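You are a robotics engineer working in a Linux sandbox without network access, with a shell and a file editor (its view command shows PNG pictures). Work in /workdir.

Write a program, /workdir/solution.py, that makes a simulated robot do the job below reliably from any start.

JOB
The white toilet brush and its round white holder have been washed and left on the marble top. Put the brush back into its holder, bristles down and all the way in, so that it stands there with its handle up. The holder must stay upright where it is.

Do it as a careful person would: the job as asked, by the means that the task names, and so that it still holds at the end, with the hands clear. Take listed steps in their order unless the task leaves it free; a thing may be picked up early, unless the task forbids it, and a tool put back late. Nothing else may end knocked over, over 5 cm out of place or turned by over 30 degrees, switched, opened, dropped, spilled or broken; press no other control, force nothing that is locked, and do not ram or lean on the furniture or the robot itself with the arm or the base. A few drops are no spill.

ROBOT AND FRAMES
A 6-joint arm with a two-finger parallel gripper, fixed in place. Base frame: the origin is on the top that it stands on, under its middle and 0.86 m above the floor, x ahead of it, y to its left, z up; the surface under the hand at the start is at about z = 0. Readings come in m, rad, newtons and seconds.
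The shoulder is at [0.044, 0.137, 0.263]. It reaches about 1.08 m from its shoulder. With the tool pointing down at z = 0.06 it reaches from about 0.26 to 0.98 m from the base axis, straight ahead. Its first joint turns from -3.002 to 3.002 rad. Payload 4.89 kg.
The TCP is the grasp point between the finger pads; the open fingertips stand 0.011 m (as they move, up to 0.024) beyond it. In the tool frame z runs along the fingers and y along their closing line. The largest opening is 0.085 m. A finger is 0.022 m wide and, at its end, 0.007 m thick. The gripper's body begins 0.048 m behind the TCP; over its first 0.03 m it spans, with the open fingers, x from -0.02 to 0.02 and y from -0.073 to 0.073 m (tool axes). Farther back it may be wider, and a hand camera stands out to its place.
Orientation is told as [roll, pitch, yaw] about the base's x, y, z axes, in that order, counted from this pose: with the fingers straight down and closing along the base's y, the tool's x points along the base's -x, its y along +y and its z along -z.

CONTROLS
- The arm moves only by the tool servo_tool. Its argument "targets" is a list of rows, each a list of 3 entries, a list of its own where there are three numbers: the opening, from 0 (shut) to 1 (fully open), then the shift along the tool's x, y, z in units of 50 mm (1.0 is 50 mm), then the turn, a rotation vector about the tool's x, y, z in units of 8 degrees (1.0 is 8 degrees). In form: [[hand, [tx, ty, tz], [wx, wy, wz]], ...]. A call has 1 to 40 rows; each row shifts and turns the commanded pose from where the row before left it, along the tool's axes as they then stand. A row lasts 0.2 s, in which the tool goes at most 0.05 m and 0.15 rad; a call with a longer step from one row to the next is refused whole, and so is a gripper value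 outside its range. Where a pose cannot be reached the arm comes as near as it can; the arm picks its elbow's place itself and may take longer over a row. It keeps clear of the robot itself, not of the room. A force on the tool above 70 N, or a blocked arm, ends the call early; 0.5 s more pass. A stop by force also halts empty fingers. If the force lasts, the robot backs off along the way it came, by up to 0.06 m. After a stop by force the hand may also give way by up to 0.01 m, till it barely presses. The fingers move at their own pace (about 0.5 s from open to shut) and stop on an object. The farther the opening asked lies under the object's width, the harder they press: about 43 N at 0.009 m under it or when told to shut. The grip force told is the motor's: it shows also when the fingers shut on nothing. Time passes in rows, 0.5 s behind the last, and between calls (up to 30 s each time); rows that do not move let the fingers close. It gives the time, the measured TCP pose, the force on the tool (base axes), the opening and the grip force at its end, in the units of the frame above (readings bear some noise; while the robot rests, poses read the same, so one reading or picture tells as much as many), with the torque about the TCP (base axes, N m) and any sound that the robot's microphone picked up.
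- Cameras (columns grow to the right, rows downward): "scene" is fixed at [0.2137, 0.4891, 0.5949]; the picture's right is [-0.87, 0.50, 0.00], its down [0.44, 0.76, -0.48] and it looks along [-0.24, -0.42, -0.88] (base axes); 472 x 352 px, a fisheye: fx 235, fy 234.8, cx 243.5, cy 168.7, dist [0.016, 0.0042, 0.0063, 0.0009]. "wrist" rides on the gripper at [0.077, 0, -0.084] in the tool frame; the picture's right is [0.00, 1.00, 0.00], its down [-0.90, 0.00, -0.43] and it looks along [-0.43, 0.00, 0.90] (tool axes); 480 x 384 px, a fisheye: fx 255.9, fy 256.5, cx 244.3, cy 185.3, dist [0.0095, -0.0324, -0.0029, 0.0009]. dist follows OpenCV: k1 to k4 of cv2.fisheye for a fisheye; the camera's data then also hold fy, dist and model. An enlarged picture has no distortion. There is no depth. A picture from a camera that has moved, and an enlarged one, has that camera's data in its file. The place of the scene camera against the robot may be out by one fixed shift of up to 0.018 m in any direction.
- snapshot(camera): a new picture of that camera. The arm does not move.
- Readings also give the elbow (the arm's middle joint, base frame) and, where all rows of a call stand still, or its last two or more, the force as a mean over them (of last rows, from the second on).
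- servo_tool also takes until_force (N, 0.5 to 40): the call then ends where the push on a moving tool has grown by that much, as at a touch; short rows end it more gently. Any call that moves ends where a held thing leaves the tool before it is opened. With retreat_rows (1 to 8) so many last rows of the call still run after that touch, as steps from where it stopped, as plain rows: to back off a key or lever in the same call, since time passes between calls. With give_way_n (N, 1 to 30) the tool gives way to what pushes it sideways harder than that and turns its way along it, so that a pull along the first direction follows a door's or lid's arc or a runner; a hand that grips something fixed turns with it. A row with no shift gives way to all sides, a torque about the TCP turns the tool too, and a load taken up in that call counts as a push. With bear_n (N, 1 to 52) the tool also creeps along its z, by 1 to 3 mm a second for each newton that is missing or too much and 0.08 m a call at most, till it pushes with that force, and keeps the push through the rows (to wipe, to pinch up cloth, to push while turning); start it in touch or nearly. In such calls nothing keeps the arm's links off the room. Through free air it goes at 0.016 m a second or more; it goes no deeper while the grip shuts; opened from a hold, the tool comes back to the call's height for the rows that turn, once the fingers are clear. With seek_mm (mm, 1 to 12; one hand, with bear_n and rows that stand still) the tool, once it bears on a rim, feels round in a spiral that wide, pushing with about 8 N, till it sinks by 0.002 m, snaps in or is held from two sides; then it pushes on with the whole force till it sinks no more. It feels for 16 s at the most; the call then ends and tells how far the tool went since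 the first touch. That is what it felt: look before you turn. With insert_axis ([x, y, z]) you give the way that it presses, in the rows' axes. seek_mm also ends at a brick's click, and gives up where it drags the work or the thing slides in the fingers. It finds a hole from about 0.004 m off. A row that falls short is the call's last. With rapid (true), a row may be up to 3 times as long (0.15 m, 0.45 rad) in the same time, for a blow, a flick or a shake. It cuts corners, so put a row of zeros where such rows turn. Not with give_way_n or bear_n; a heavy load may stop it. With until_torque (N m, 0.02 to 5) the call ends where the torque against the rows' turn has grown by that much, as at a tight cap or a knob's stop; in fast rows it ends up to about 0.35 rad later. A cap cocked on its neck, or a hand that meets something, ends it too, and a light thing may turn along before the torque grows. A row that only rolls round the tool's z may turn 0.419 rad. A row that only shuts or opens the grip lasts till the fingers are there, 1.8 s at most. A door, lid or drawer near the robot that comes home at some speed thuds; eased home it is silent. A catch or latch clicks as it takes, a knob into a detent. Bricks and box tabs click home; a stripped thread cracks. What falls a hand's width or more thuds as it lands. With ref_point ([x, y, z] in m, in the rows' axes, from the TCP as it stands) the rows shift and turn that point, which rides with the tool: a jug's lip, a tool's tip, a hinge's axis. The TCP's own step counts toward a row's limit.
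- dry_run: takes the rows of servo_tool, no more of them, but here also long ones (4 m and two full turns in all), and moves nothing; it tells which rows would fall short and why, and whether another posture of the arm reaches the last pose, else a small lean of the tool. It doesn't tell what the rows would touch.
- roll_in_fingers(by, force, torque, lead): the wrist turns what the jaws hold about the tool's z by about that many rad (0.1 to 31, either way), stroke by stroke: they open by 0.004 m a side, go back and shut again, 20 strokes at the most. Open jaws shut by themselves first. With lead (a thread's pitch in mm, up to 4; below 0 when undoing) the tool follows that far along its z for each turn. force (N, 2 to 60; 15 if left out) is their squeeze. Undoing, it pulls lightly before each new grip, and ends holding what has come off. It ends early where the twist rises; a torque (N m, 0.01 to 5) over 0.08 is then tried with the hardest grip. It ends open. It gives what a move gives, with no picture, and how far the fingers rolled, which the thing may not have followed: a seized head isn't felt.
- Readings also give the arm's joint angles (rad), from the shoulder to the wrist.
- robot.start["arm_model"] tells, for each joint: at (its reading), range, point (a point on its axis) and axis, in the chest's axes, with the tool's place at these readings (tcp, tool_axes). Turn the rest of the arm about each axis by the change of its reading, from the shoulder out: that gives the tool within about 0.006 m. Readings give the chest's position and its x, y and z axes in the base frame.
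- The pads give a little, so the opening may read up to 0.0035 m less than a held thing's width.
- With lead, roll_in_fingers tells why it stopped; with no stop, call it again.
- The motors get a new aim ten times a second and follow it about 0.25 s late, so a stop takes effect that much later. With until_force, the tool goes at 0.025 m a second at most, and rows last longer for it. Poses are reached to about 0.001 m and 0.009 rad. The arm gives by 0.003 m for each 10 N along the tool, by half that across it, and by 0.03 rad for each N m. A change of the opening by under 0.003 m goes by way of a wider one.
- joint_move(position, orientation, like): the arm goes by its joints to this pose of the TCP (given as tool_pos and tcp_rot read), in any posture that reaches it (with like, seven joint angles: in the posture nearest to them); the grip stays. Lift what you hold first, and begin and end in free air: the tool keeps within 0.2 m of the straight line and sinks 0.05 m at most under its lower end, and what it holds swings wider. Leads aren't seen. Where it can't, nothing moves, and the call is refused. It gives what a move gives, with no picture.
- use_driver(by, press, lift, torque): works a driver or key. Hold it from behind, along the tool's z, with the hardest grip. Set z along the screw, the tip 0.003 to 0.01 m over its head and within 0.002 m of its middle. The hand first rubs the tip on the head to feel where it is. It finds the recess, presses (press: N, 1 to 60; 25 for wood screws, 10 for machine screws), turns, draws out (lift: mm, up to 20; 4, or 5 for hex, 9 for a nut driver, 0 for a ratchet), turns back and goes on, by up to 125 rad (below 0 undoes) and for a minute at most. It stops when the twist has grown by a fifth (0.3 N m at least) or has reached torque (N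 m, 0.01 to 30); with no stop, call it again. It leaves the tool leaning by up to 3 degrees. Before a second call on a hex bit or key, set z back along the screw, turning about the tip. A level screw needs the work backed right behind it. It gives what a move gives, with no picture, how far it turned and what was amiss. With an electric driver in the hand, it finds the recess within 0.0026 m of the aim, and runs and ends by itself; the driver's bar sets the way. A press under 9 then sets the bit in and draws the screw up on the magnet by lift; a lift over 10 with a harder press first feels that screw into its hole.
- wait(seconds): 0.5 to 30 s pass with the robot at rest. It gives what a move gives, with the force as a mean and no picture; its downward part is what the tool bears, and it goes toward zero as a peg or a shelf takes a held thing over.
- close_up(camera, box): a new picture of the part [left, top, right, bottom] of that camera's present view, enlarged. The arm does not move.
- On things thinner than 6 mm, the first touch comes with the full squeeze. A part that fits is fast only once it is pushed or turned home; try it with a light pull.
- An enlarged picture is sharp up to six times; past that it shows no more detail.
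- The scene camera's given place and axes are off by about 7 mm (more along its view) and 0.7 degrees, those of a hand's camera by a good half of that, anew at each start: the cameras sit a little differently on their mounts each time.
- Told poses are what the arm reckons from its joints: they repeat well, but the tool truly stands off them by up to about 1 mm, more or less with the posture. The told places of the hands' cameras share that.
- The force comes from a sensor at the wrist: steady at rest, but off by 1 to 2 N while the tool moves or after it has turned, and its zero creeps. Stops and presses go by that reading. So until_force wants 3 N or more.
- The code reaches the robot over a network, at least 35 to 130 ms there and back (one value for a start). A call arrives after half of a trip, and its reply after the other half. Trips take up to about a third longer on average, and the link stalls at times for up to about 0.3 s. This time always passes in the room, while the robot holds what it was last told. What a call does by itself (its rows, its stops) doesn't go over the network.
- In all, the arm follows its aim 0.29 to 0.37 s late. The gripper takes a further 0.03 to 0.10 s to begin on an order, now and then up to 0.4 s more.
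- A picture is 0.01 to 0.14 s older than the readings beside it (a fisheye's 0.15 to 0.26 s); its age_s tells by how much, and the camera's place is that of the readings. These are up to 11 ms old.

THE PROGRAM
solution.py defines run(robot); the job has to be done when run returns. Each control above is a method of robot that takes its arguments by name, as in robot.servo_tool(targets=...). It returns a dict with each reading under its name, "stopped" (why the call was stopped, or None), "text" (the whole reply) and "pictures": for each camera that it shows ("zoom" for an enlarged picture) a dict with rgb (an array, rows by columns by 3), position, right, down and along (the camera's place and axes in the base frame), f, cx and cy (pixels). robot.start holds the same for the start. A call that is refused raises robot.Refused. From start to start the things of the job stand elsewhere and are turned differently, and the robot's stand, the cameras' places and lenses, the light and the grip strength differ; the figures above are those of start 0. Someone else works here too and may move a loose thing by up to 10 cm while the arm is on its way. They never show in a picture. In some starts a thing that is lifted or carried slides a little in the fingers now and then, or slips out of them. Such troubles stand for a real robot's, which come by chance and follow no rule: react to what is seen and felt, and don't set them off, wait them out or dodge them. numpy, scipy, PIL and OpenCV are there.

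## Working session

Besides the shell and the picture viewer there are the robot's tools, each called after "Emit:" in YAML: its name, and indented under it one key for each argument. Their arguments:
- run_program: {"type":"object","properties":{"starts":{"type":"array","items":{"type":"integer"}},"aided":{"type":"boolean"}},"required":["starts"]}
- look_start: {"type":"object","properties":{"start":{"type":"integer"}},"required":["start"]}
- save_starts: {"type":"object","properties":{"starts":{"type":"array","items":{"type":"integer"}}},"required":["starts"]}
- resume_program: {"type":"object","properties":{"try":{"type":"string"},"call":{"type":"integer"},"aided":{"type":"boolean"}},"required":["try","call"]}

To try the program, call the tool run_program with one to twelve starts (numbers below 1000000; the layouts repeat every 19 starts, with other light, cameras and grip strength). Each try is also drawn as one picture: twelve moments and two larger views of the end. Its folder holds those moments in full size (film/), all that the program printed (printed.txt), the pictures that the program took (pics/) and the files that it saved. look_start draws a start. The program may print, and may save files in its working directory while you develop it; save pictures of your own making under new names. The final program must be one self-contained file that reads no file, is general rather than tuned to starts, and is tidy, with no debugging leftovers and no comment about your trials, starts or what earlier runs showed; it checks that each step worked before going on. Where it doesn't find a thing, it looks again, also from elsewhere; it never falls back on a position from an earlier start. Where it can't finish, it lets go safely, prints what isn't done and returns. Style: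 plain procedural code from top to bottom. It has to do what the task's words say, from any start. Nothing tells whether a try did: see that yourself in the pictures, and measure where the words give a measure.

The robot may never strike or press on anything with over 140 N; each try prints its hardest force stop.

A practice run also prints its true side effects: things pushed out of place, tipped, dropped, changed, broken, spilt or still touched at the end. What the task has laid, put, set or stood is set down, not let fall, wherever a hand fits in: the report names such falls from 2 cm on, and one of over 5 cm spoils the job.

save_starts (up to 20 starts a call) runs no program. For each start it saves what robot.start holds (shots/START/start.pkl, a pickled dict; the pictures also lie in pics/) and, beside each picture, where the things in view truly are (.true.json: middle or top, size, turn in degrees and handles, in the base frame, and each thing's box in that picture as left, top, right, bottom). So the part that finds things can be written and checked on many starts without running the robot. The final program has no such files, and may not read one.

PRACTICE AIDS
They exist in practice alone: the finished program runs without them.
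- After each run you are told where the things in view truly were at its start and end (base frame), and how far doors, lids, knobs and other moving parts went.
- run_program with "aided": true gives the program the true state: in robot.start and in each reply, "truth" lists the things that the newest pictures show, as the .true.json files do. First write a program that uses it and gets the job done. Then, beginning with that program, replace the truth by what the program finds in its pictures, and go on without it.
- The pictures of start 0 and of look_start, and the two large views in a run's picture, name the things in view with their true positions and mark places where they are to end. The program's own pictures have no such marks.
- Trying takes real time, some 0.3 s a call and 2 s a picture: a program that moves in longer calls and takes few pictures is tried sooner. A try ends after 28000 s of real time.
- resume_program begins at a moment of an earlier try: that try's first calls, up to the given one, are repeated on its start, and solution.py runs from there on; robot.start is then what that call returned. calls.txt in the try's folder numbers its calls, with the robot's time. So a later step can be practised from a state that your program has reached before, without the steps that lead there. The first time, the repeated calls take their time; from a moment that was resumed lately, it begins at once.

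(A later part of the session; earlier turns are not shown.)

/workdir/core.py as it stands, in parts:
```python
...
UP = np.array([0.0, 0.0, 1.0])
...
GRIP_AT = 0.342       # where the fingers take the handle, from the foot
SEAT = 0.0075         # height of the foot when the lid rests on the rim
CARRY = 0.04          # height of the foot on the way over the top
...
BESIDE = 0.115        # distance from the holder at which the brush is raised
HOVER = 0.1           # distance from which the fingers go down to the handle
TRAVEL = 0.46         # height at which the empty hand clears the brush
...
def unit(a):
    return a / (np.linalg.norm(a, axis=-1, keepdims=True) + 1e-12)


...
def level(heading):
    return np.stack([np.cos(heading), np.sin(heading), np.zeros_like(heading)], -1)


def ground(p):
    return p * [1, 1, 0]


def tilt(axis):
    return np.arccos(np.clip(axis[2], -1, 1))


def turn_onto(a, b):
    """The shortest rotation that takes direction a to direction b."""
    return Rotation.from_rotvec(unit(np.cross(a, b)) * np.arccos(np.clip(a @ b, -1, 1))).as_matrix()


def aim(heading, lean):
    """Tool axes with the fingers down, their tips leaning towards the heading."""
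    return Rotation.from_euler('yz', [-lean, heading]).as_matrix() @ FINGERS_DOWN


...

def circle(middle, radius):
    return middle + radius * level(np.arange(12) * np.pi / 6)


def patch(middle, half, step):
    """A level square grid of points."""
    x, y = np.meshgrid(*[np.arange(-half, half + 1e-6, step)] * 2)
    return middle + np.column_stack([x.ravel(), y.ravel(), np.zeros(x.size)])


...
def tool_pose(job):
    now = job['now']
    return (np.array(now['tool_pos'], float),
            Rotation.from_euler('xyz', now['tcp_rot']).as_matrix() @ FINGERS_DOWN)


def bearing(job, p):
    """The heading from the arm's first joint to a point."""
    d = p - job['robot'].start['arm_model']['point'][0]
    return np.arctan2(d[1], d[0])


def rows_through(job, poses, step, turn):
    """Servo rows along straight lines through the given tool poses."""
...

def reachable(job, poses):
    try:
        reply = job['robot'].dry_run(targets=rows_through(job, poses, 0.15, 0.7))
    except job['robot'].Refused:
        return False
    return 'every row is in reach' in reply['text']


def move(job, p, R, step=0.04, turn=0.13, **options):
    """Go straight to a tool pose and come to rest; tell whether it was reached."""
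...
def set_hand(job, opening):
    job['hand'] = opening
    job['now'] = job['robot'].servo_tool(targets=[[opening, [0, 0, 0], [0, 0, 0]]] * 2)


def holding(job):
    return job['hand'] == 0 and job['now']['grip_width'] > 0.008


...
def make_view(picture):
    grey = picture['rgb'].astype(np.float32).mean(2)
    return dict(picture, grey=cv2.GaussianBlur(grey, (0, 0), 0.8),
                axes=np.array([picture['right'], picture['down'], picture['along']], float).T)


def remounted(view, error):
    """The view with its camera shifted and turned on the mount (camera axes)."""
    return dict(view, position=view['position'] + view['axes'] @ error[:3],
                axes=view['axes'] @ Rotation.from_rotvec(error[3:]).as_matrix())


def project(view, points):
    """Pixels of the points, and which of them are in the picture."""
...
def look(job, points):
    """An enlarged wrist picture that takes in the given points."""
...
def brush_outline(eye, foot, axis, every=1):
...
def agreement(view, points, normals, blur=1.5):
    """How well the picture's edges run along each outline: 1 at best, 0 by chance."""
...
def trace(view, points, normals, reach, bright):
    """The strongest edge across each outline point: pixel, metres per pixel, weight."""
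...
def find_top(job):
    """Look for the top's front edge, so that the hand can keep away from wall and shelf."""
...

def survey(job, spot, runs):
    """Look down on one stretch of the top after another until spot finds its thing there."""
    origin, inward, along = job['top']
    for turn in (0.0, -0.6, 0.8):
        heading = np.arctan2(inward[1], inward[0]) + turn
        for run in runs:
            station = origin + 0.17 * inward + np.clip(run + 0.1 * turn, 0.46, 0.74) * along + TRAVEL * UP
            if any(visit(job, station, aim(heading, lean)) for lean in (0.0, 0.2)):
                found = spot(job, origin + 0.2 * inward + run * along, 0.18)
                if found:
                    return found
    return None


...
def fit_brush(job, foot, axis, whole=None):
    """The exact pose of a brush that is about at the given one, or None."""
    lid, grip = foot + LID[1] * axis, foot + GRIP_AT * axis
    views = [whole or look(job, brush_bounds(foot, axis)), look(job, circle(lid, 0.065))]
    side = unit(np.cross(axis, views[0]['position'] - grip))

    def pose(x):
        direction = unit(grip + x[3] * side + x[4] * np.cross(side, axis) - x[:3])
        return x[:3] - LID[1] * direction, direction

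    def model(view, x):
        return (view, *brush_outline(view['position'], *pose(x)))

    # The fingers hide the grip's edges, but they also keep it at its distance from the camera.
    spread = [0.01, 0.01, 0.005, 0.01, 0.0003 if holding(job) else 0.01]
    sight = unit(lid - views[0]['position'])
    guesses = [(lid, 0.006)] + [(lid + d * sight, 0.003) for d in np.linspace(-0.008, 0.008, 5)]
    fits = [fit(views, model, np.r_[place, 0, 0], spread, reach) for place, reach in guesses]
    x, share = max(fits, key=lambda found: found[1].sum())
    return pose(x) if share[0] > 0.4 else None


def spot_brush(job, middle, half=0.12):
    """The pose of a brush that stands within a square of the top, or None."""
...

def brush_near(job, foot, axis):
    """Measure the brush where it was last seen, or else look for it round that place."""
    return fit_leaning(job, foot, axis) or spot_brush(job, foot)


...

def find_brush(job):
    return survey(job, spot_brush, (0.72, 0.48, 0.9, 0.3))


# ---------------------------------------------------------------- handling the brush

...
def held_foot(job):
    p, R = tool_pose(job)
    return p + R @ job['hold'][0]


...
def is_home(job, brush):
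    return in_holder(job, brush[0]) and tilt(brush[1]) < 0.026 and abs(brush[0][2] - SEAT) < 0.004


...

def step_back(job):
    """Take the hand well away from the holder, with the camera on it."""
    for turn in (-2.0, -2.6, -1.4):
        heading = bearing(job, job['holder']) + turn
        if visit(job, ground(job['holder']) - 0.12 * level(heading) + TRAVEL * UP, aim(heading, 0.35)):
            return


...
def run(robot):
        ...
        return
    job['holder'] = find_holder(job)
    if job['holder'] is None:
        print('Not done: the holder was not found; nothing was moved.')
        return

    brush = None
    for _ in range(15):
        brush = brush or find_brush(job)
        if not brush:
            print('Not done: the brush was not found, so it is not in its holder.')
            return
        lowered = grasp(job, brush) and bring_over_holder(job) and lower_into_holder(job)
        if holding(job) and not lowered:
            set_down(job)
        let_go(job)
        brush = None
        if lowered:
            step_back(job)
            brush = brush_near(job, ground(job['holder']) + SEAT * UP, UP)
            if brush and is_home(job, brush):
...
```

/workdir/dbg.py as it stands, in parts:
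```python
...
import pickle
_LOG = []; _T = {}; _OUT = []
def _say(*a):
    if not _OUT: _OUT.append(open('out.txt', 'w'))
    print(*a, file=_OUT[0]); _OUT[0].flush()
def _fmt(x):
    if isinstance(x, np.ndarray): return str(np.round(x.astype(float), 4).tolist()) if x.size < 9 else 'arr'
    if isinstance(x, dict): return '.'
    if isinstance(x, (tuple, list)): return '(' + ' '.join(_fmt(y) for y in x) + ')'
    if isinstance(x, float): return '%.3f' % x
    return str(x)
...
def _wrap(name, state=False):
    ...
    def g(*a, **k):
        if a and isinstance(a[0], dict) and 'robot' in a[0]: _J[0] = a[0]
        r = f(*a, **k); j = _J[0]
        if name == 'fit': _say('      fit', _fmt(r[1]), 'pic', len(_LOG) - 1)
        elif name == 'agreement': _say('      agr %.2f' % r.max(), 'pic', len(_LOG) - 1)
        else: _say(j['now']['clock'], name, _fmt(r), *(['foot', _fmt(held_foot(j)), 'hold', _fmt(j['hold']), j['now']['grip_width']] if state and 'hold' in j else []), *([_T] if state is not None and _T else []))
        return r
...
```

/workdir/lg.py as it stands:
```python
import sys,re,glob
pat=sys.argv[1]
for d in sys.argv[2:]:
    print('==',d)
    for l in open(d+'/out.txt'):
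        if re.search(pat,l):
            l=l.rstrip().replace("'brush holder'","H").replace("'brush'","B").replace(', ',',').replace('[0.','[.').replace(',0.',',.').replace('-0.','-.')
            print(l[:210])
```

View /workdir/pics/m.png

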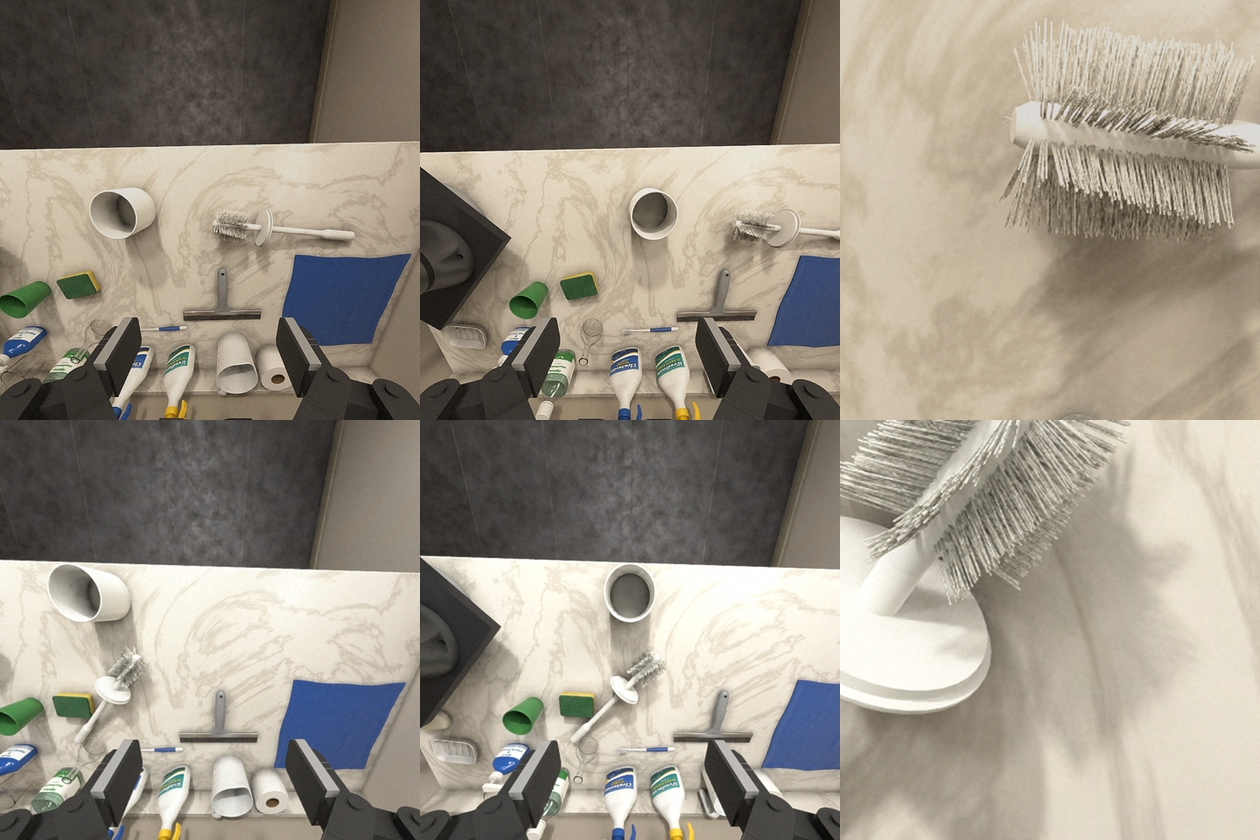

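```bash
cd /workdir && python - <<'E'
import pickle,glob
s=pickle.load(open(sorted(glob.glob('shots/*/start.pkl'))[0],'rb')); print(s['arm_model']['range'], s['arm_model']['at'])
s=open('core.py').read()
s=s.replace('''SEAT = 0.0075 ''','''SHAFT_AT = 0.19       # where they take a brush that has fallen over
SEAT = 0.0075 ''')
s=s.replace('''def circle(middle, radius):''','''def lying(places, heading):
    """The pose of a brush that rests on its lid and its handle's end, its shaft over each place."""
    axis = unit(level(heading) - 0.14 * UP)
    return ground(places) + 0.037 * UP - SHAFT_AT * axis, axis


def circle(middle, radius):''')
s=s.replace('''def brush_near(job''','''def best_lying(view, middle, heading, along, across):
    """The best match for a lying brush on a grid that runs with the heading: (score, place, heading)."""
    places = middle + along[:, None, None] * level(heading) + across[:, None] * level(heading + np.pi / 2)
    places = places.reshape(-1, 3)
    score = agreement(view, *brush_outline(view['position'], *lying(places, heading), 3), blur=1.0)
    return score.max(), places[score.argmax()], heading


def spot_fallen(job, middle, half):
    """The pose of a brush that lies within a square of the top, or None."""
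    view = look(job, patch(ground(middle), half + 0.08, 0.02))
    rough = [best_lying(view, middle, heading, np.arange(-half, half, 0.015), np.arange(-half, half, 0.004))
             for heading in np.radians(np.arange(0, 360, 4))]
    for _, place, heading in sorted(rough, key=lambda match: -match[0])[:4]:
        view = look(job, circle(lying(place, heading)[0] + 0.24 * lying(place, heading)[1], 0.17))
        fine = [best_lying(view, place, heading + turn, np.arange(-0.05, 0.05, 0.002), np.arange(-0.008, 0.008, 0.001))
                for turn in np.arange(-0.08, 0.08, 0.01)]
        brush = fit_brush(job, *lying(*max(fine, key=lambda match: match[0])[1:]))
        if brush:
            return brush
    return None


def brush_near(job''')
s=s.replace('''def find_brush(job):
    return survey(job, spot_brush, (0.72, 0.48, 0.9, 0.3))


''','')
s=s.replace("tilt(brush[1]) < 0.026 and abs(brush[0][2] - SEAT) < 0.004","tilt(brush[1]) < 0.03 and brush[0][2] < SEAT + 0.003")
s=s.replace('''def step_back(job):''','''def stand_up(job, brush):
    """Take a fallen brush by its shaft and stand it on the top again, beside the holder."""
    origin, inward, along = job['top']
    shaft, axis = brush[0] + SHAFT_AT * brush[1], brush[1]
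    if np.linalg.norm(ground(shaft - job['holder'])) < BESIDE or (shaft - origin) @ inward > 0.42:
        return
    spot = origin + 0.15 * inward + ((job['holder'] - origin) @ along + 0.19) * along
    high = (SHAFT_AT + CARRY) * UP
    for side in (1, -1):
        # The hand ends level and out over the front edge, where nothing is in its way.
        take = aim(heading_of(side * axis), side * (np.pi / 2 - tilt(axis)))
        flat, upright = (aim(heading_of(side * inward), side * lean) for lean in (0, np.pi / 2))
        down = [(ground(shaft) + 0.35 * UP, take), (shaft + 0.1 * UP, take), (shaft, take)]
        round_up = [(ground(shaft) + high, take), (spot + high, take), (spot + high, flat), (spot + high, upright)]
        away = [(spot + SHAFT_AT * UP - HOVER * inward, upright), (spot + TRAVEL * UP - HOVER * inward, flat)]
        if reachable(job, down + round_up + away):
            break
    else:
        return
    set_hand(job, 0.55)
    if move(job, *down[0]) and all(move(job, *pose, until_force=4) for pose in down[1:]):
        set_hand(job, 0)
        if all(holding(job) and move(job, *pose, step=0.012, turn=0.1) for pose in round_up):
            move(job, spot + (SHAFT_AT - 0.015) * UP, upright, until_force=3)
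            set_hand(job, 1)
            for pose in away:
                move(job, *pose, step=0.02)
            return
    p, R = tool_pose(job)
    if holding(job):
        move(job, ground(p) + 0.03 * UP, R, until_force=3)
    set_hand(job, 0.55)
    move(job, ground(p) + TRAVEL * UP, R, step=0.02)
    set_hand(job, 1)


def find_brush(job):
    """The standing brush; one that has fallen over is stood up first."""
    for _ in range(4):
        brush = survey(job, lambda *square: spot_brush(*square) or spot_fallen(*square), (0.72, 0.48, 0.9, 0.3))
        if not brush or tilt(brush[1]) < 1:
            return brush
        stand_up(job, brush)
    return None


def step_back(job):''')
s=s.replace('''def ground(p):''','''def heading_of(direction):
    return np.arctan2(direction[1], direction[0])


def ground(p):''')
s=s.replace('''    d = p - job['robot'].start['arm_model']['point'][0]
    return np.arctan2(d[1], d[0])''','''    return heading_of(p - job['robot'].start['arm_model']['point'][0])''')
s=s.replace("np.arctan2(inward[1], inward[0]) + turn","heading_of(inward) + turn")
open('core.py','w').write(s)
d=open('dbg.py').read()
d=d.replace("elif name == 'agreement': _say(","elif name == 'agreement':\n            if k.get('blur') != 1.0 or r.max() > 0.4: _say(")
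open('dbg.py','w').write(d)
E
cat > topple.py <<'E'

_shift = shift_to; _dropped = []
def shift_to(job, foot, **k):
    if _dropped: return _shift(job, foot, **k)
    _dropped.append(1)
    rng = np.random.default_rng(int(job['robot'].start['pictures']['wrist']['rgb'].sum()))
    u = rng.uniform(-2.4, 0.7)
    h = heading_of(job['top'][2]) + u
    R = turn_onto(UP, unit(UP + 0.36 * level(h))) @ tool_pose(job)[1]
    move(job, ground(held_foot(job)) + 0.016 * UP - R @ job['hold'][0], R, step=0.02)
    _say('DROP', round(u, 2))
    set_hand(job, 1)
    p = tool_pose(job)[0]
    move(job, p + 0.08 * UP, R); set_hand(job, 0)
    return False
E
cat core.py dbg.py topple.py > solution.py; python -c "import solution"
```

```text
[[-2.96706, 2.96706], [-1.65806, 1.95477], [0.0, 0.0], [0.03491, 2.86234], [-1.15192, 4.76475], [-2.96706, 2.96706], [-3.05433, 3.05433]] [0.11554, 0.0178, 0.0, 1.81828, 1.83678, 1.57062, 0.11449]
```

Emit:
run_program:
  starts: [1,2,3,10]
  aided: true

```text
start 1: the program ran to its end; ended at 331 s after 449 calls; force stops 0; side effects: toilet brush brush on the floor; picture: runs/021_start1/film.png
truly, at the start (base frame, m): toilet brush middle [0.053, 0.59, 0.19], turned -176.0 degrees; toilet brush top [0.022, 0.433, 0.006], turned 167.0 degrees; bathroom spray trigger middle [0.488, 0.444, 0.225], turned to -0.0 degrees (shut 0.0, open 20.0); glass spray trigger middle [0.479, 0.59, 0.225], turned to -0.0 degrees (shut 0.0, open 20.0); toilet brush holder middle [0.022, 0.433, 0.068], turned 167.0 degrees; toothbrush middle [0.395, 0.49, 0.008], turned -87.0 degrees; sponge middle [0.22, 0.28, 0.016]; glass spray middle [0.5, 0.56, 0.135], turned -55.0 degrees; bathroom spray middle [0.5, 0.41, 0.135], turned -70.0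 degrees; bud vase middle [0.38, 0.3, 0.075], turned -90.0 degrees; squeegee middle [0.27, 0.7, 0.012], turned -90.0 degrees
truly, at the end (base frame, m): toilet brush middle [-0.217, 0.35, -0.823], turned 21.0 degrees; toilet brush top [0.022, 0.433, 0.006], turned 167.0 degrees; toilet brush holder middle [0.022, 0.433, 0.068], turned 167.0 degrees
truly, parts that move: bathroom spray trigger turns from 0 (shut) to 20 (open) degrees: -0 at the start, -0 to -0 on the way, -0 at the end; glass spray trigger turns from 0 (shut) to 20 (open) degrees: -0 at the start, -0 to -0 on the way, -0 at the end
Not done: the brush was not found, so it is not in its holder.

start 2: the program ran to its end; ended at 265 s after 375 calls; force stops 0; side effects: toothbrush was pushed out of place; picture: runs/021_start2/film.png
truly, at the start (base frame, m): toilet brush middle [0.028, 0.73, 0.19], turned -125.0 degrees; toilet brush top [0.154, 0.589, 0.006], turned 160.0 degrees; toilet brush holder middle [0.154, 0.589, 0.068], turned 160.0 degrees; sponge middle [0.22, 0.38, 0.016]; plastic cup middle [0.24, 0.25, 0.05], turned -90.0 degrees; bud vase middle [0.38, 0.4, 0.075], turned -90.0 degrees
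truly, at the end (base frame, m): toilet brush middle [0.313, 0.67, 0.037], turned 25.0 degrees; toilet brush top [0.155, 0.584, 0.006], turned 163.0 degrees; toilet brush holder middle [0.155, 0.584, 0.068], turned 163.0 degrees
truly, parts that move: glass spray trigger turns from 0 (shut) to 20 (open) degrees: -0 at the start, -0 to -0 on the way, -0 at the end; bathroom spray trigger turns from 0 (shut) to 20 (open) degrees: -0 at the start, -0 to -0 on the way, -0 at the end
Not done: the brush was not found, so it is not in its holder.

start 3: the program ran to its end; ended at 100 s after 110 calls; force stops 0; side effects: none; picture: runs/021_start3/film.png
truly, at the start (base frame, m): toilet brush middle [0.032, 0.804, 0.19], turned 44.0 degrees; toilet brush top [-0.001, 0.484, 0.006], turned -74.0 degrees; bathroom spray trigger middle [0.488, 0.444, 0.225], turned to -0.0 degrees (shut 0.0, open 20.0); glass spray trigger middle [0.479, 0.59, 0.225], turned to -0.0 degrees (shut 0.0, open 20.0); bathroom spray middle [0.5, 0.41, 0.135], turned -70.0 degrees; bud vase middle [0.38, 0.3, 0.075], turned -90.0 degrees; toothbrush middle [0.395, 0.49, 0.008], turned -87.0 degrees; sponge middle [0.22, 0.28, 0.016]; glass spray middle [0.5, 0.56, 0.135], turned -55.0 degrees; toilet brush holder middle [-0.001, 0.484, 0.068], turned -74.0 degrees; lid middle [0.51, 0.19, 0.202], turned -90.0 degrees; squeegee middle [0.27, 0.7, 0.012], turned -90.0 degrees; plastic cup middle [0.24, 0.15, 0.05], turned -90.0 degrees; soap dispenser pump middle [0.4, 0.08, 0.158], slid to -0.0 (shut 0.0, open 0.013); mouthwash bottle middle [0.51, 0.19, 0.107], turned -90.0 degrees; measuring jug middle [0.48, 0.73, 0.073], turned -30.0 degrees
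truly, at the end (base frame, m): toilet brush middle [0.126, 0.875, 0.038], turned -53.0 degrees
truly, parts that move: bathroom spray trigger turns from 0 (shut) to 20 (open) degrees: -0 at the start, -0 to -0 on the way, -0 at the end; glass spray trigger turns from 0 (shut) to 20 (open) degrees: -0 at the start, -0 to -0 on the way, -0 at the end; soap dispenser pump slides from 0 (shut) to 13 (open) mm: -0 at the start, -0 to -0 on the way, -0 at the end
Not done: the brush was not found, so it is not in its holder.

start 10: the program ran to its end; ended at 230 s after 296 calls; force stops 0; side effects: toilet brush brush on the floor; picture: runs/021_start10/film.png
truly, at the start (base frame, m): toilet brush middle [0.502, 0.512, 0.19], turned -119.0 degrees; toilet brush top [0.349, 0.4, 0.006], turned 129.0 degrees; toilet brush holder middle [0.349, 0.4, 0.068], turned 129.0 degrees
truly, at the end (base frame, m): toilet brush middle [-0.33, 1.271, -0.823], turned -150.0 degrees; toilet brush top [0.349, 0.4, 0.006], turned 129.0 degrees; toilet brush holder middle [0.349, 0.4, 0.068], turned 129.0 degrees
Not done: the brush was not found, so it is not in its holder.
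```

```bash
cd /workdir && for s in 1 2 3 10; do python lg.py 'DROP|spot_fallen|stand_up|STOP|DRY|fit_brush \(' runs/021_start$s | sed -n '/DROP/,$p' | head -12| cut -c1-200; echo; done
```

```text
DROP 0.65
140.3 spot_fallen None {B: ([-.217,.35,-.823],98),H: ([.022,.433,.068],0)}
153.2 spot_fallen None {B: ([-.217,.35,-.823],98),H: ([.022,.433,.068],0)}
167.4 spot_fallen None {B: ([-.217,.35,-.823],98),H: ([.022,.433,.068],0)}
180.4 fit_brush ([-.0079,.4507,.0043] [-.0227,.0091,.9997]) {B: ([-.217,.35,-.823],98),H: ([.022,.433,.068],0)}
183.7 fit_brush ([.0257,.4215,-.0073] [.0139,.0864,.9962]) {B: ([-.217,.35,-.823],98),H: ([.022,.433,.068],0)}
187.1 fit_brush ([.0338,.415,-.0109] [-.057,.1305,.9898]) {B: ([-.217,.35,-.823],98),H: ([.022,.433,.068],0)}
194.2 fit_brush ([.0364,.4131,-.0097] [-.0655,.1367,.9884]) {B: ([-.217,.35,-.823],98),H: ([.022,.433,.068],0)}
203.1 spot_fallen None {B: ([-.217,.35,-.823],98),H: ([.022,.433,.068],0)}
214.3 spot_fallen None {B: ([-.217,.35,-.823],98),H: ([.022,.433,.068],0)}
226.2 spot_fallen None {B: ([-.217,.35,-.823],98),H: ([.022,.433,.068],0)}
236.3 spot_fallen None {B: ([-.217,.35,-.823],98),H: ([.022,.433,.068],0)}

DROP -1.92
      STOP 80.1 stopped in row 2: the arm was blocked (forearm on something outside); the commanded pose i [1.4,1.0,-.3] 0.0851
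      STOP 85.6 stopped in row 3: the arm was blocked (forearm on something outside); the commanded pose i [.5,.8,.6] 0.0851
88.8 fit_brush ([.1527,.5883,-.0024] [.062,-.0418,.9972]) {B: ([.313,.67,.037],98),H: ([.155,.584,.068],0)}
92.2 fit_brush ([.1456,.5921,.0007] [.0898,-.0612,.9941]) {B: ([.313,.67,.037],98),H: ([.155,.584,.068],0)}
99.3 fit_brush ([.1478,.5921,.0024] [.0725,-.0569,.9957]) {B: ([.313,.67,.037],98),H: ([.155,.584,.068],0)}
107.9 fit_brush ([.1505,.5902,-.0002] [.0725,-.049,.9962]) {B: ([.313,.67,.037],98),H: ([.155,.584,.068],0)}
111.6 fit_brush ([.1444,.5816,-.0001] [.1058,.0298,.9939]) {B: ([.313,.67,.037],98),H: ([.155,.584,.068],0)}
118.7 fit_brush ([.1461,.582,.0027] [.0878,.0254,.9958]) {B: ([.313,.67,.037],98),H: ([.155,.584,.068],0)}
127.0 fit_brush ([.1517,.5864,.0029] [.0555,-.0257,.9981]) {B: ([.313,.67,.037],98),H: ([.155,.584,.068],0)}
137.7 spot_fallen None {B: ([.313,.67,.037],98),H: ([.155,.584,.068],0)}
150.6 spot_fallen None {B: ([.313,.67,.037],98),H: ([.155,.584,.068],0)}

DROP -.16
66.3 fit_brush ([.0561,.6987,.0644] [.3614,.9236,-.1276]) {B: ([.126,.875,.038],97),H: ([-.001,.484,.068],0)}
66.3 spot_fallen ([.0561,.6987,.0644] [.3614,.9236,-.1276]) {B: ([.126,.875,.038],97),H: ([-.001,.484,.068],0)}
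      DRY 18 would fall short: row 2,3,4,7 (row 2: joint 3 at its end (1 is at the shoulder); short by 0.073 m and 0.436 rad; another posture of the arm reaches the last
      DRY 19 would fall short: row 2,3,4,5,6,7,8,9,10,11,12,13,14,15,16,17,18,19 (row 2: joint 3 at its end (1 is at the shoulder); short by 0.014 m and 0.1
66.3 stand_up None foot [.0239,.7195,.1213] hold ([.0163,-.0,.3404] [-.0484,.0039,-.9988]) 0.0851 {B: ([.126,.875,.038],97),H: ([-.001,.484,.068],0)}
75.2 fit_brush ([.0558,.6985,.0649] [.3614,.9232,-.131]) {B: ([.126,.875,.038],97),H: ([-.001,.484,.068],0)}
75.2 spot_fallen ([.0558,.6985,.0649] [.3614,.9232,-.131]) {B: ([.126,.875,.038],97),H: ([-.001,.484,.068],0)}
      DRY 18 would fall short: row 2,3,4,7 (row 2: joint 3 at its end (1 is at the shoulder); short by 0.073 m and 0.419 rad; another posture of the arm reaches the last
      DRY 19 would fall short: row 2,3,4,5,6,7,8,9,10,11,12,13,14,15,16,17,18,19 (row 2: joint 3 at its end (1 is at the shoulder); short by 0.012 m and 0.1
75.2 stand_up None foot [.0229,.7209,.1196] hold ([.0163,-.0,.3404] [-.0484,.0039,-.9988]) 0.0851 {B: ([.126,.875,.038],97),H: ([-.001,.484,.068],0)}
84.3 fit_brush ([.0555,.6983,.0659] [.3611,.9234,-.13]) {B: ([.126,.875,.038],97),H: ([-.001,.484,.068],0)}

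DROP 0.56
67.2 spot_fallen None {B: ([-.33,1.271,-.823],98),H: ([.349,.4,.068],0)}
82.1 spot_fallen None {B: ([-.33,1.271,-.823],98),H: ([.349,.4,.068],0)}
97.0 spot_fallen None {B: ([-.33,1.271,-.823],98),H: ([.349,.4,.068],0)}
112.7 spot_fallen None {B: ([-.33,1.271,-.823],98),H: ([.349,.4,.068],0)}
127.4 spot_fallen None {B: ([-.33,1.271,-.823],98),H: ([.349,.4,.068],0)}
142.0 spot_fallen None {B: ([-.33,1.271,-.823],98),H: ([.349,.4,.068],0)}
155.7 spot_fallen None {B: ([-.33,1.271,-.823],98),H: ([.349,.4,.068],0)}
170.3 spot_fallen None {B: ([-.33,1.271,-.823],98),H: ([.349,.4,.068],0)}
185.3 spot_fallen None {B: ([-.33,1.271,-.823],98),H: ([.349,.4,.068],0)}
196.4 spot_fallen None {B: ([-.33,1.271,-.823],98),H: ([.349,.4,.068],0)}
207.9 spot_fallen None {B: ([-.33,1.271,-.823],98),H: ([.349,.4,.068],0)}
```

```bash
cd /workdir && python lg.py 'DROP|spot_fallen|stand_up|STOP|DRY|fit|plan|grasp|let_go|find_top' runs/021_start2 | sed -n '2p;/DROP/,$p' | head -32| sed 's/{B.*//' | cut -c1-200; python - <<'E'
import pickle,numpy as np
L=pickle.load(open('runs/021_start2/log.pkl','rb')); last=None
for k,e in enumerate(L):
    n=e['now']
    if n['clock']!=last and n['clock']<100: print(k,n['clock'],n['tool_pos'],n['tcp_rot'],n['joint angles'] if 'joint angles' in n else n.keys(),n['elbow'])
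    last=n['clock']
E
```

```text
8.8 find_top ([-.1399,.0049,-.0] [.9994,-.0349,.0] [.0349,.9994,-.0])
DROP -1.92
      STOP 80.1 stopped in row 2: the arm was blocked (forearm on something outside); the commanded pose i [1.4,1.0,-.3] 0.0851
      STOP 85.6 stopped in row 3: the arm was blocked (forearm on something outside); the commanded pose i [.5,.8,.6] 0.0851
86.7 let_go None
      fit [.3957,.2864] pic 46
      fit [.4548,.2528] pic 46
      fit [.4525,.2454] pic 46
      fit [.4255,.2488] pic 46
      fit [.4599,.2918] pic 46
      fit [.4686,.2979] pic 46
88.8 fit_brush ([.1527,.5883,-.0024] [.062,-.0418,.9972]) 
88.8 plan (-.186 0.050 -.189)
      fit [.4128,.2916] pic 48
      fit [.38,.275] pic 48
      fit [.3112,.2476] pic 48
      fit [.3196,.2241] pic 48
      fit [.2871,.242] pic 48
      fit [.3307,.2478] pic 48
92.2 fit_brush ([.1456,.5921,.0007] [.0898,-.0612,.9941]) 
      fit [.4038,.2942] pic 50
      fit [.2944,.3021] pic 50
      fit [.4,.288] pic 50
      fit [.3963,.2949] pic 50
      fit [.378,.2418] pic 50
      fit [.3414,.2305] pic 50
99.3 fit_brush ([.1478,.5921,.0024] [.0725,-.0569,.9957]) 
101.9 grasp False foot [.1478,.5921,.0024] hold ([.0155,.002,.34] [-.0328,-.0007,-.9995]) 0.0 
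105.7 let_go None
      fit [.359,.291] pic 53
      fit [.4296,.2557] pic 53
      fit [.4421,.2573] pic 53
0 6.7 [0.0225, 0.4906, 0.4201] [0.0, 0.0, -0.002] [1.372, -0.042, 0.0, 1.677, 1.635, 1.571, 1.372] [0.05, -0.016, 0.6878]
1 8.8 [-0.0875, 0.4911, 0.4405] [0.001, 0.45, 0.0] [1.381, -0.04, 0.0, 1.663, 1.534, 1.129, 1.361] [0.05, -0.016, 0.6878]
2 11.6 [0.047, 0.4792, 0.4601] [-0.002, 0.002, -0.032] [1.314, -0.073, 0.0, 1.606, 1.529, 1.569, 1.346] [0.0448, -0.028, 0.687]
4 15.6 [0.1673, 0.6965, 0.4498] [0.002, 0.0, 1.417] [1.225, 0.501, 0.0, 0.929, 1.428, 1.569, -0.192] [0.122, 0.194, 0.6361]
6 19.6 [0.1103, 0.7261, 0.5198] [0.0, -0.405, -0.155] [1.449, 0.682, 0.0, 0.494, 1.162, 1.976, 1.607] [0.086, 0.267, 0.593]
8 22.1 [0.1704, 0.7168, 0.4402] [-0.003, 0.0, -0.148] [1.232, 0.56, 0.0, 0.859, 1.415, 1.571, 1.381] [0.128, 0.2149, 0.6231]
10 24.1 [0.0549, 0.7189, 0.4596] [0.002, -0.002, -0.039] [1.391, 0.548, 0.0, 0.829, 1.379, 1.573, 1.429] [0.093, 0.219, 0.6259]
13 27.7 [0.1735, 0.572, 0.4378] [0.044, 0.019, -0.182] [1.129, 0.154, 0.0, 1.435, 1.627, 1.541, 1.312] [0.081, 0.0622, 0.683]
15 34.7 [0.1767, 0.5911, 0.3413] [-0.023, 0.042, -0.183] [1.136, 0.264, 0.0, 1.531, 1.761, 1.536, 1.319] [0.0999, 0.1038, 0.6729]
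17 43.1 [0.0557, 0.7188, 0.46] [-0.002, 0.004, -0.037] [1.388, 0.55, 0.0, 0.824, 1.372, 1.569, 1.424] [0.0929, 0.2201, 0.625]
20 46.7 [0.1729, 0.5718, 0.4386] [0.042, 0.011, -0.187] [1.136, 0.154, 0.0, 1.433, 1.623, 1.552, 1.323] [0.0811, 0.062, 0.6832]
27 53.2 [0.0551, 0.718, 0.4598] [0.005, 0.0, -0.031] [1.389, 0.543, 0.0, 0.838, 1.386, 1.571, 1.421] [0.0929, 0.2171, 0.6269]
30 56.0 [0.0212, 0.7308, 0.4395] [0.0, -0.056, 0.012] [1.459, 0.581, 0.0, 0.833, 1.419, 1.627, 1.447] [0.079, 0.2319, 0.6179]
32 63.1 [0.0275, 0.7317, 0.3393] [-0.005, -0.063, 0.012] [1.452, 0.578, 0.0, 1.093, 1.672, 1.634, 1.44] [0.0799, 0.231, 0.619]
34 67.3 [0.0276, 0.7318, 0.3793] [-0.005, -0.063, 0.012] [1.452, 0.572, 0.0, 0.998, 1.573, 1.634, 1.44] [0.0801, 0.2291, 0.6201]
36 69.8 [0.0274, 0.7297, 0.3803] [0.007, -0.058, -0.187] [1.45, 0.565, 0.0, 1.005, 1.574, 1.628, 1.637] [0.0799, 0.2272, 0.622]
40 73.8 [0.077, 0.674, 0.3812] [-0.004, -0.063, -0.185] [1.368, 0.419, 0.0, 1.223, 1.641, 1.634, 1.555] [0.088, 0.1709, 0.651]
44 88.8 [0.0554, 0.7181, 0.4605] [-0.002, 0.002, -0.035] [1.389, 0.548, 0.0, 0.826, 1.37, 1.569, 1.424] [0.093, 0.219, 0.6258]
47 92.2 [0.1755, 0.5706, 0.4387] [0.031, 0.016, -0.183] [1.129, 0.159, 0.0, 1.424, 1.609, 1.548, 1.312] [0.0819, 0.064, 0.683]
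49 99.3 [0.1764, 0.5702, 0.3408] [0.042, 0.049, -0.185] [1.112, 0.183, 0.0, 1.648, 1.859, 1.513, 1.299] [0.0877, 0.0731, 0.6811]Exception ignored on flushing sys.stdout:
BrokenPipeError: [Errno 32] Broken pipe
```

```bash
cd /workdir && cat > t13.py <<'E'
import os
os.environ['OMP_NUM_THREADS']='1'; os.environ['OPENBLAS_NUM_THREADS']='1'
import core,sys,time
from core import *
import pickle,glob,re,ast
np.set_printoptions(suppress=True,linewidth=200,precision=2)
O=[]
for d in sorted(sum([glob.glob('runs/%s_*'%k) for k in ('016','018','019','020','021')],[])):
    L=pickle.load(open(d+'/log.pkl','rb')); ls=open(d+'/out.txt').read().split('\n')
    for i,l in enumerate(ls):
        A=lambda l: [np.array(ast.literal_eval(x)) for x in re.findall(r'\[[^\]]*\]',l)]
        if 'fit_brush (' in l:
            k=int(ls[i-1].split()[-1]); a=A(l); f,ax=a[0],unit(a[1]); tr=L[k]['truth'].get('brush')
            ok=True if not tr else np.linalg.norm(f+0.19*ax-tr[0])<0.02
            r=[]
            for e in L[k-1:k+1]:
                v=remounted(make_view(e['pic']),e['mount']); P,N=brush_outline(v['position'],f,ax)
                E,S,w=trace(v,P,N,0.001,False); m=w*(np.abs(((project(v,P)[0]-E)*S).sum(1))<0.0006)
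                r+=[m.mean(),m[:32].mean(),m[:72].mean(),m[72:120].mean(),agreement(v,P,N),agreement(v,P[:48],N[:48])]
            O.append((d[5:],k,ok,L[k]['now']['grip_width']<0.03,np.array(r)))
pickle.dump(O,open('sh.pkl','wb'))
print('all shaft handle lid agr agrshaft | x2')
for name,f in (('true free',lambda o:o[2] and not o[3]),('true held',lambda o:o[2] and o[3]),('false',lambda o:not o[2])):
    X=np.array([o[4] for o in O if f(o)]); print(name,len(X)); print(np.percentile(X,[0,2,50,98,100],axis=0))
print([(o[0],o[1]) for o in O if not o[2]])
s=pickle.load(open(sorted(glob.glob('shots/*/start.pkl'))[0],'rb')); print(np.array(s['arm_model']['point'])-s['arm_model']['tcp'])
E
python t13.py
```

```text
all shaft handle lid agr agrshaft | x2
true free 269
[[0.61 0.54 0.56 0.46 0.52 0.35 0.32 0.41 0.18 0.55 0.23 0.18]
 [0.65 0.67 0.63 0.55 0.59 0.43 0.37 0.48 0.21 0.68 0.34 0.24]
 [0.82 0.97 0.83 0.91 0.73 0.74 0.56 0.88 0.39 0.98 0.48 0.5 ]
 [0.91 1.   0.96 1.   0.8  0.87 0.71 1.   0.68 1.   0.61 0.78]
 [0.95 1.   1.   1.   0.81 0.87 0.73 1.   0.72 1.   0.62 0.83]]
true held 413
[[0.55 0.6  0.55 0.31 0.54 0.47 0.1  0.03 0.01 0.25 0.19 0.22]
 [0.6  0.73 0.61 0.4  0.6  0.62 0.31 0.68 0.3  0.32 0.36 0.38]
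 [0.77 1.   0.83 0.81 0.73 0.81 0.52 0.81 0.36 0.92 0.46 0.47]
 [0.91 1.   0.94 1.   0.81 0.87 0.57 0.88 0.39 1.   0.49 0.53]
 [0.94 1.   0.97 1.   0.83 0.88 0.58 0.94 0.42 1.   0.51 0.58]]
false 15
[[ 0.38  0.01  0.16  0.07  0.25 -0.25  0.23  0.01  0.01  0.07  0.24 -0.15]
 [ 0.38  0.02  0.16  0.21  0.25 -0.25  0.24  0.02  0.01  0.23  0.24 -0.15]
 [ 0.44  0.1   0.24  0.75  0.34 -0.12  0.29  0.05  0.03  0.77  0.3  -0.04]
 [ 0.48  0.63  0.6   0.89  0.45  0.31  0.39  0.51  0.5   0.87  0.32  0.27]
 [ 0.48  0.81  0.69  0.9   0.45  0.38  0.4   0.66  0.64  0.88  0.32  0.37]]
[('021_start1', 116), ('021_start1', 121), ('021_start1', 123), ('021_start1', 125), ('021_start2', 12), ('021_start2', 14), ('021_start2', 16), ('021_start2', 19), ('021_start2', 46), ('021_start2', 48), ('021_start2', 50), ('021_start2', 53), ('021_start2', 55), ('021_start2', 57), ('021_start2', 60)]
[[-0.47 -0.19 -0.08]
 [-0.48 -0.05 -0.08]
 [-0.48 -0.05 -0.08]
 [-0.46 -0.18  0.34]
 [-0.08 -0.14  0.24]
 [-0.1  -0.01  0.24]
 [-0.   -0.    0.14]]
```

```bash
cd /workdir && grep -v "_say(" core.py > solution.py && cat >> solution.py <<'E'

def run(robot):
    job = {'robot': robot, 'now': robot.start, 'hand': 1, 'mount': np.zeros(6)}
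    o, i, a = job['top'] = find_top(job)
    print(o, i)
    R = aim(heading_of(i), 0)
    for z, r in ((0.34, 0.6), (0.40, 0.6), (0.45, 0.6), (0.24, 0.6), (0.34, 0.42), (0.24, 0.42)):
        move(job, o + 0.27 * i + r * a + 0.45 * UP, R)
        move(job, o + 0.27 * i + r * a + z * UP, R)
        for d in np.arange(0.28, 0.43, 0.01):
            job['now'] = n = robot.servo_tool(targets=rows_through(job, [(o + d * i + r * a + z * UP, R)], 0.004, 0.1))
            if n['stopped']: break
        print(z, r, round(d, 2), n['tool_pos'], (n['stopped'] or '')[:80])
        move(job, o + 0.27 * i + r * a + z * UP, R)
E
```

```text
(no output)
```

Emit:
run_program:
  starts: [3]
  aided: true

```text
start 3: the program ran to its end; ended at 154 s after 108 calls; force stops 0; side effects: none; picture: runs/022_start3/film.png
truly, at the start (base frame, m): toilet brush middle [0.032, 0.804, 0.19], turned 44.0 degrees; toilet brush top [-0.001, 0.484, 0.006], turned -74.0 degrees; bathroom spray trigger middle [0.488, 0.444, 0.225], turned to -0.0 degrees (shut 0.0, open 20.0); glass spray trigger middle [0.479, 0.59, 0.225], turned to -0.0 degrees (shut 0.0, open 20.0); bathroom spray middle [0.5, 0.41, 0.135], turned -70.0 degrees; bud vase middle [0.38, 0.3, 0.075], turned -90.0 degrees; toothbrush middle [0.395, 0.49, 0.008], turned -87.0 degrees; sponge middle [0.22, 0.28, 0.016]; glass spray middle [0.5, 0.56, 0.135], turned -55.0 degrees; toilet brush holder middle [-0.001, 0.484, 0.068], turned -74.0 degrees; lid middle [0.51, 0.19, 0.202], turned -90.0 degrees; squeegee middle [0.27, 0.7, 0.012], turned -90.0 degrees; plastic cup middle [0.24, 0.15, 0.05], turned -90.0 degrees; soap dispenser pump middle [0.4, 0.08, 0.158], slid to -0.0 (shut 0.0, open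 0.013); mouthwash bottle middle [0.51, 0.19, 0.107], turned -90.0 degrees; measuring jug middle [0.48, 0.73, 0.073], turned -30.0 degrees
truly, at the end (base frame, m): toilet brush middle [0.032, 0.804, 0.19], turned 44.0 degrees; toilet brush top [-0.001, 0.484, 0.006], turned -74.0 degrees; toilet brush holder middle [-0.001, 0.484, 0.068], turned -74.0 degrees; sponge middle [0.22, 0.28, 0.016]; bud vase middle [0.38, 0.3, 0.075], turned -90.0 degrees; plastic cup middle [0.24, 0.15, 0.05], turned -90.0 degrees; bathroom spray trigger middle [0.488, 0.444, 0.225], turned to -0.0 degrees (shut 0.0, open 20.0); toothbrush middle [0.395, 0.49, 0.008], turned -87.0 degrees; glass spray trigger middle [0.479, 0.59, 0.225], turned to -0.0 degrees (shut 0.0, open 20.0); bathroom spray middle [0.5, 0.41, 0.135], turned -70.0 degrees; squeegee middle [0.27, 0.7, 0.012], turned -90.0 degrees; glass spray middle [0.5, 0.56, 0.135], turned -55.0 degrees; soap dispenser pump middle [0.4, 0.08, 0.158], slid to -0.0 (shut 0.0, open 0.013); lid middle [0.51, 0.19, 0.202], turned -90.0 degrees
truly, parts that move: bathroom spray trigger turns from 0 (shut) to 20 (open) degrees: -0 at the start, -0 to -0 on the way, -0 at the end; glass spray trigger turns from 0 (shut) to 20 (open) degrees: -0 at the start, -0 to -0 on the way, -0 at the end; soap dispenser pump slides from 0 (shut) to 13 (open) mm: -0 at the start, -0 to -0 on the way, -0 at the end
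[-0.13 -0.   -0.  ] [1. 0. 0.]
0.34 0.6 0.38 [0.2405, 0.5999, 0.3406] stopped in row 3: the arm was blocked (forearm on something outside); the comman
0.4 0.6 0.41 [0.2617, 0.601, 0.4151] stopped in row 4: the arm was blocked (forearm on something outside); the comman
0.45 0.6 0.42 [0.2906, 0.6001, 0.4501] 
0.24 0.6 0.42 [0.2903, 0.6003, 0.24] 
0.34 0.42 0.42 [0.2683, 0.4205, 0.341] stopped in row 3: the arm was blocked (forearm on something outside); the comman
0.24 0.42 0.42 [0.2904, 0.4204, 0.2401]
```

```bash
cd /workdir && python - <<'E'
s=open('core.py').read()
def rep(a,b):
    global s
    assert s.count(a)==1,(a,s.count(a)); s=s.replace(a,b)
rep("SHAFT_AT = 0.19 ","SHAFT_AT = 0.22 ")
rep("0.037 * UP - SHAFT_AT * axis","0.033 * UP - SHAFT_AT * axis")
rep("return pose(x) if share[0] > 0.4 else None","return pose(x) if share[0] + agreement(*model(views[0], x)) > 1.0 else None")
rep('''def reachable(job, poses):
    try:''','''def clear_of_shelf(job, p, R):
    """Whether the wrist, and the forearm beside it, keep off the shelf and the bottles at the wall."""
    origin, inward, _ = job['top']
    wrist = p - 0.24 * R[:, 2]
    return (wrist - origin) @ inward < (0.34 if wrist[2] > 0.48 else 0.42)


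def reachable(job, poses):
    if job['top'] and not all(clear_of_shelf(job, *pose) for pose in poses):
        return False
    try:''')
rep("'mount': np.zeros(6)}","'mount': np.zeros(6), 'top': None}")
a=s.index("def stand_up"); b=s.index("def step_back")
s=s[:a]+'''def plan_stand_up(job, brush):
    """Tool poses down to a fallen brush's shaft, and from there till it hangs beside the holder."""
    origin, inward, along = job['top']
    shaft, axis = brush[0] + SHAFT_AT * brush[1], brush[1]
    if np.linalg.norm(ground(shaft - job['holder'])) < BESIDE:
        return None
    over = ground(shaft) + 0.21 * UP
    spot = origin + 0.15 * inward + ((job['holder'] - origin) @ along + 0.17) * along + (SHAFT_AT + CARRY) * UP
    for side in (1, -1):
        # The hand ends level and out over the front edge, where nothing is in its way.
        take = aim(heading_of(side * axis), 0)
        flat, upright = (aim(heading_of(side * inward), side * lean) for lean in (0, tilt(axis)))
        down = [(spot, take), (over, take), (shaft + 0.1 * UP, take), (shaft, take)]
        back = [(over, take), (spot, take), (spot, flat), (spot, upright)]
        if reachable(job, down + back):
            return down, back
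    return None


def stand_up(job, brush):
    """Try to stand a fallen brush on the top again; False if it cannot be got at."""
    way = plan_stand_up(job, brush)
    if not way:
        return False
    down, back = way
    set_hand(job, 0.55)
    if all(move(job, *pose) for pose in down[:-1]) and move(job, *down[-1], until_force=4):
        set_hand(job, 0)
    upright = all(holding(job) and move(job, *pose, step=0.012, turn=0.1) for pose in back)
    p, R = tool_pose(job)
    if holding(job):
        move(job, ground(p) + (SHAFT_AT - 0.015 if upright else 0.028) * UP, R, until_force=3)
    set_hand(job, 0.55)
    p = tool_pose(job)[0] - (0.1 if upright else 0.17) * R[:, 2]
    move(job, p, R, step=0.02)
    set_hand(job, 1)
    move(job, ground(p if upright else back[2][0]) + TRAVEL * UP, back[2][1])
    return True


'''+s[b:]
rep('''        brush = brush or find_brush(job)
        if not brush:
            print('Not done: the brush was not found, so it is not in its holder.')
            return
''','''        brush = brush or survey(job, spot_brush)
        if not brush:
            fallen = survey(job, spot_fallen)
            if fallen and stand_up(job, fallen):
                continue
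            print('Not done: the brush is not in its holder; it',
                  'lies where the hand cannot take it.' if fallen else 'was not found on the top.')
            return
''')
rep("def survey(job, spot, runs):","def survey(job, spot, runs=(0.72, 0.48, 0.9, 0.3)):")
open('core.py','w').write(s)
d=open('dbg.py').read()
d=d.replace("if name == 'fit': _say('      fit', _fmt(r[1]), 'pic', len(_LOG) - 1)","if name == 'fit':\n            _F.append(r[1])\n            if len(r[1]) == 1 or len(_F) == 6: _say('      fit', _fmt(max(_F, key=sum)), 'pic', len(_LOG) - 1); _F.clear()").replace("_LOG = [];","_LOG = []; _F = [];")
open('dbg.py','w').write(d)
t=open('topple.py').read()
t=t.replace("rng.uniform(-2.4, 0.7)","rng.choice([rng.uniform(-1.0, -0.2), rng.uniform(-2.7, -2.0)])").replace("0.36 * level","0.27 * level")
t=t.replace("move(job, p + 0.08 * UP, R); set_hand(job, 0)","move(job, p + 0.11 * UP, R0); set_hand(job, 0)").replace("    R = turn","    R0 = tool_pose(job)[1]\n    R = turn")
open('topple.py','w').write(t)
E
cat core.py dbg.py topple.py > solution.py; python -c "import solution"
```

```text
(no output)
```

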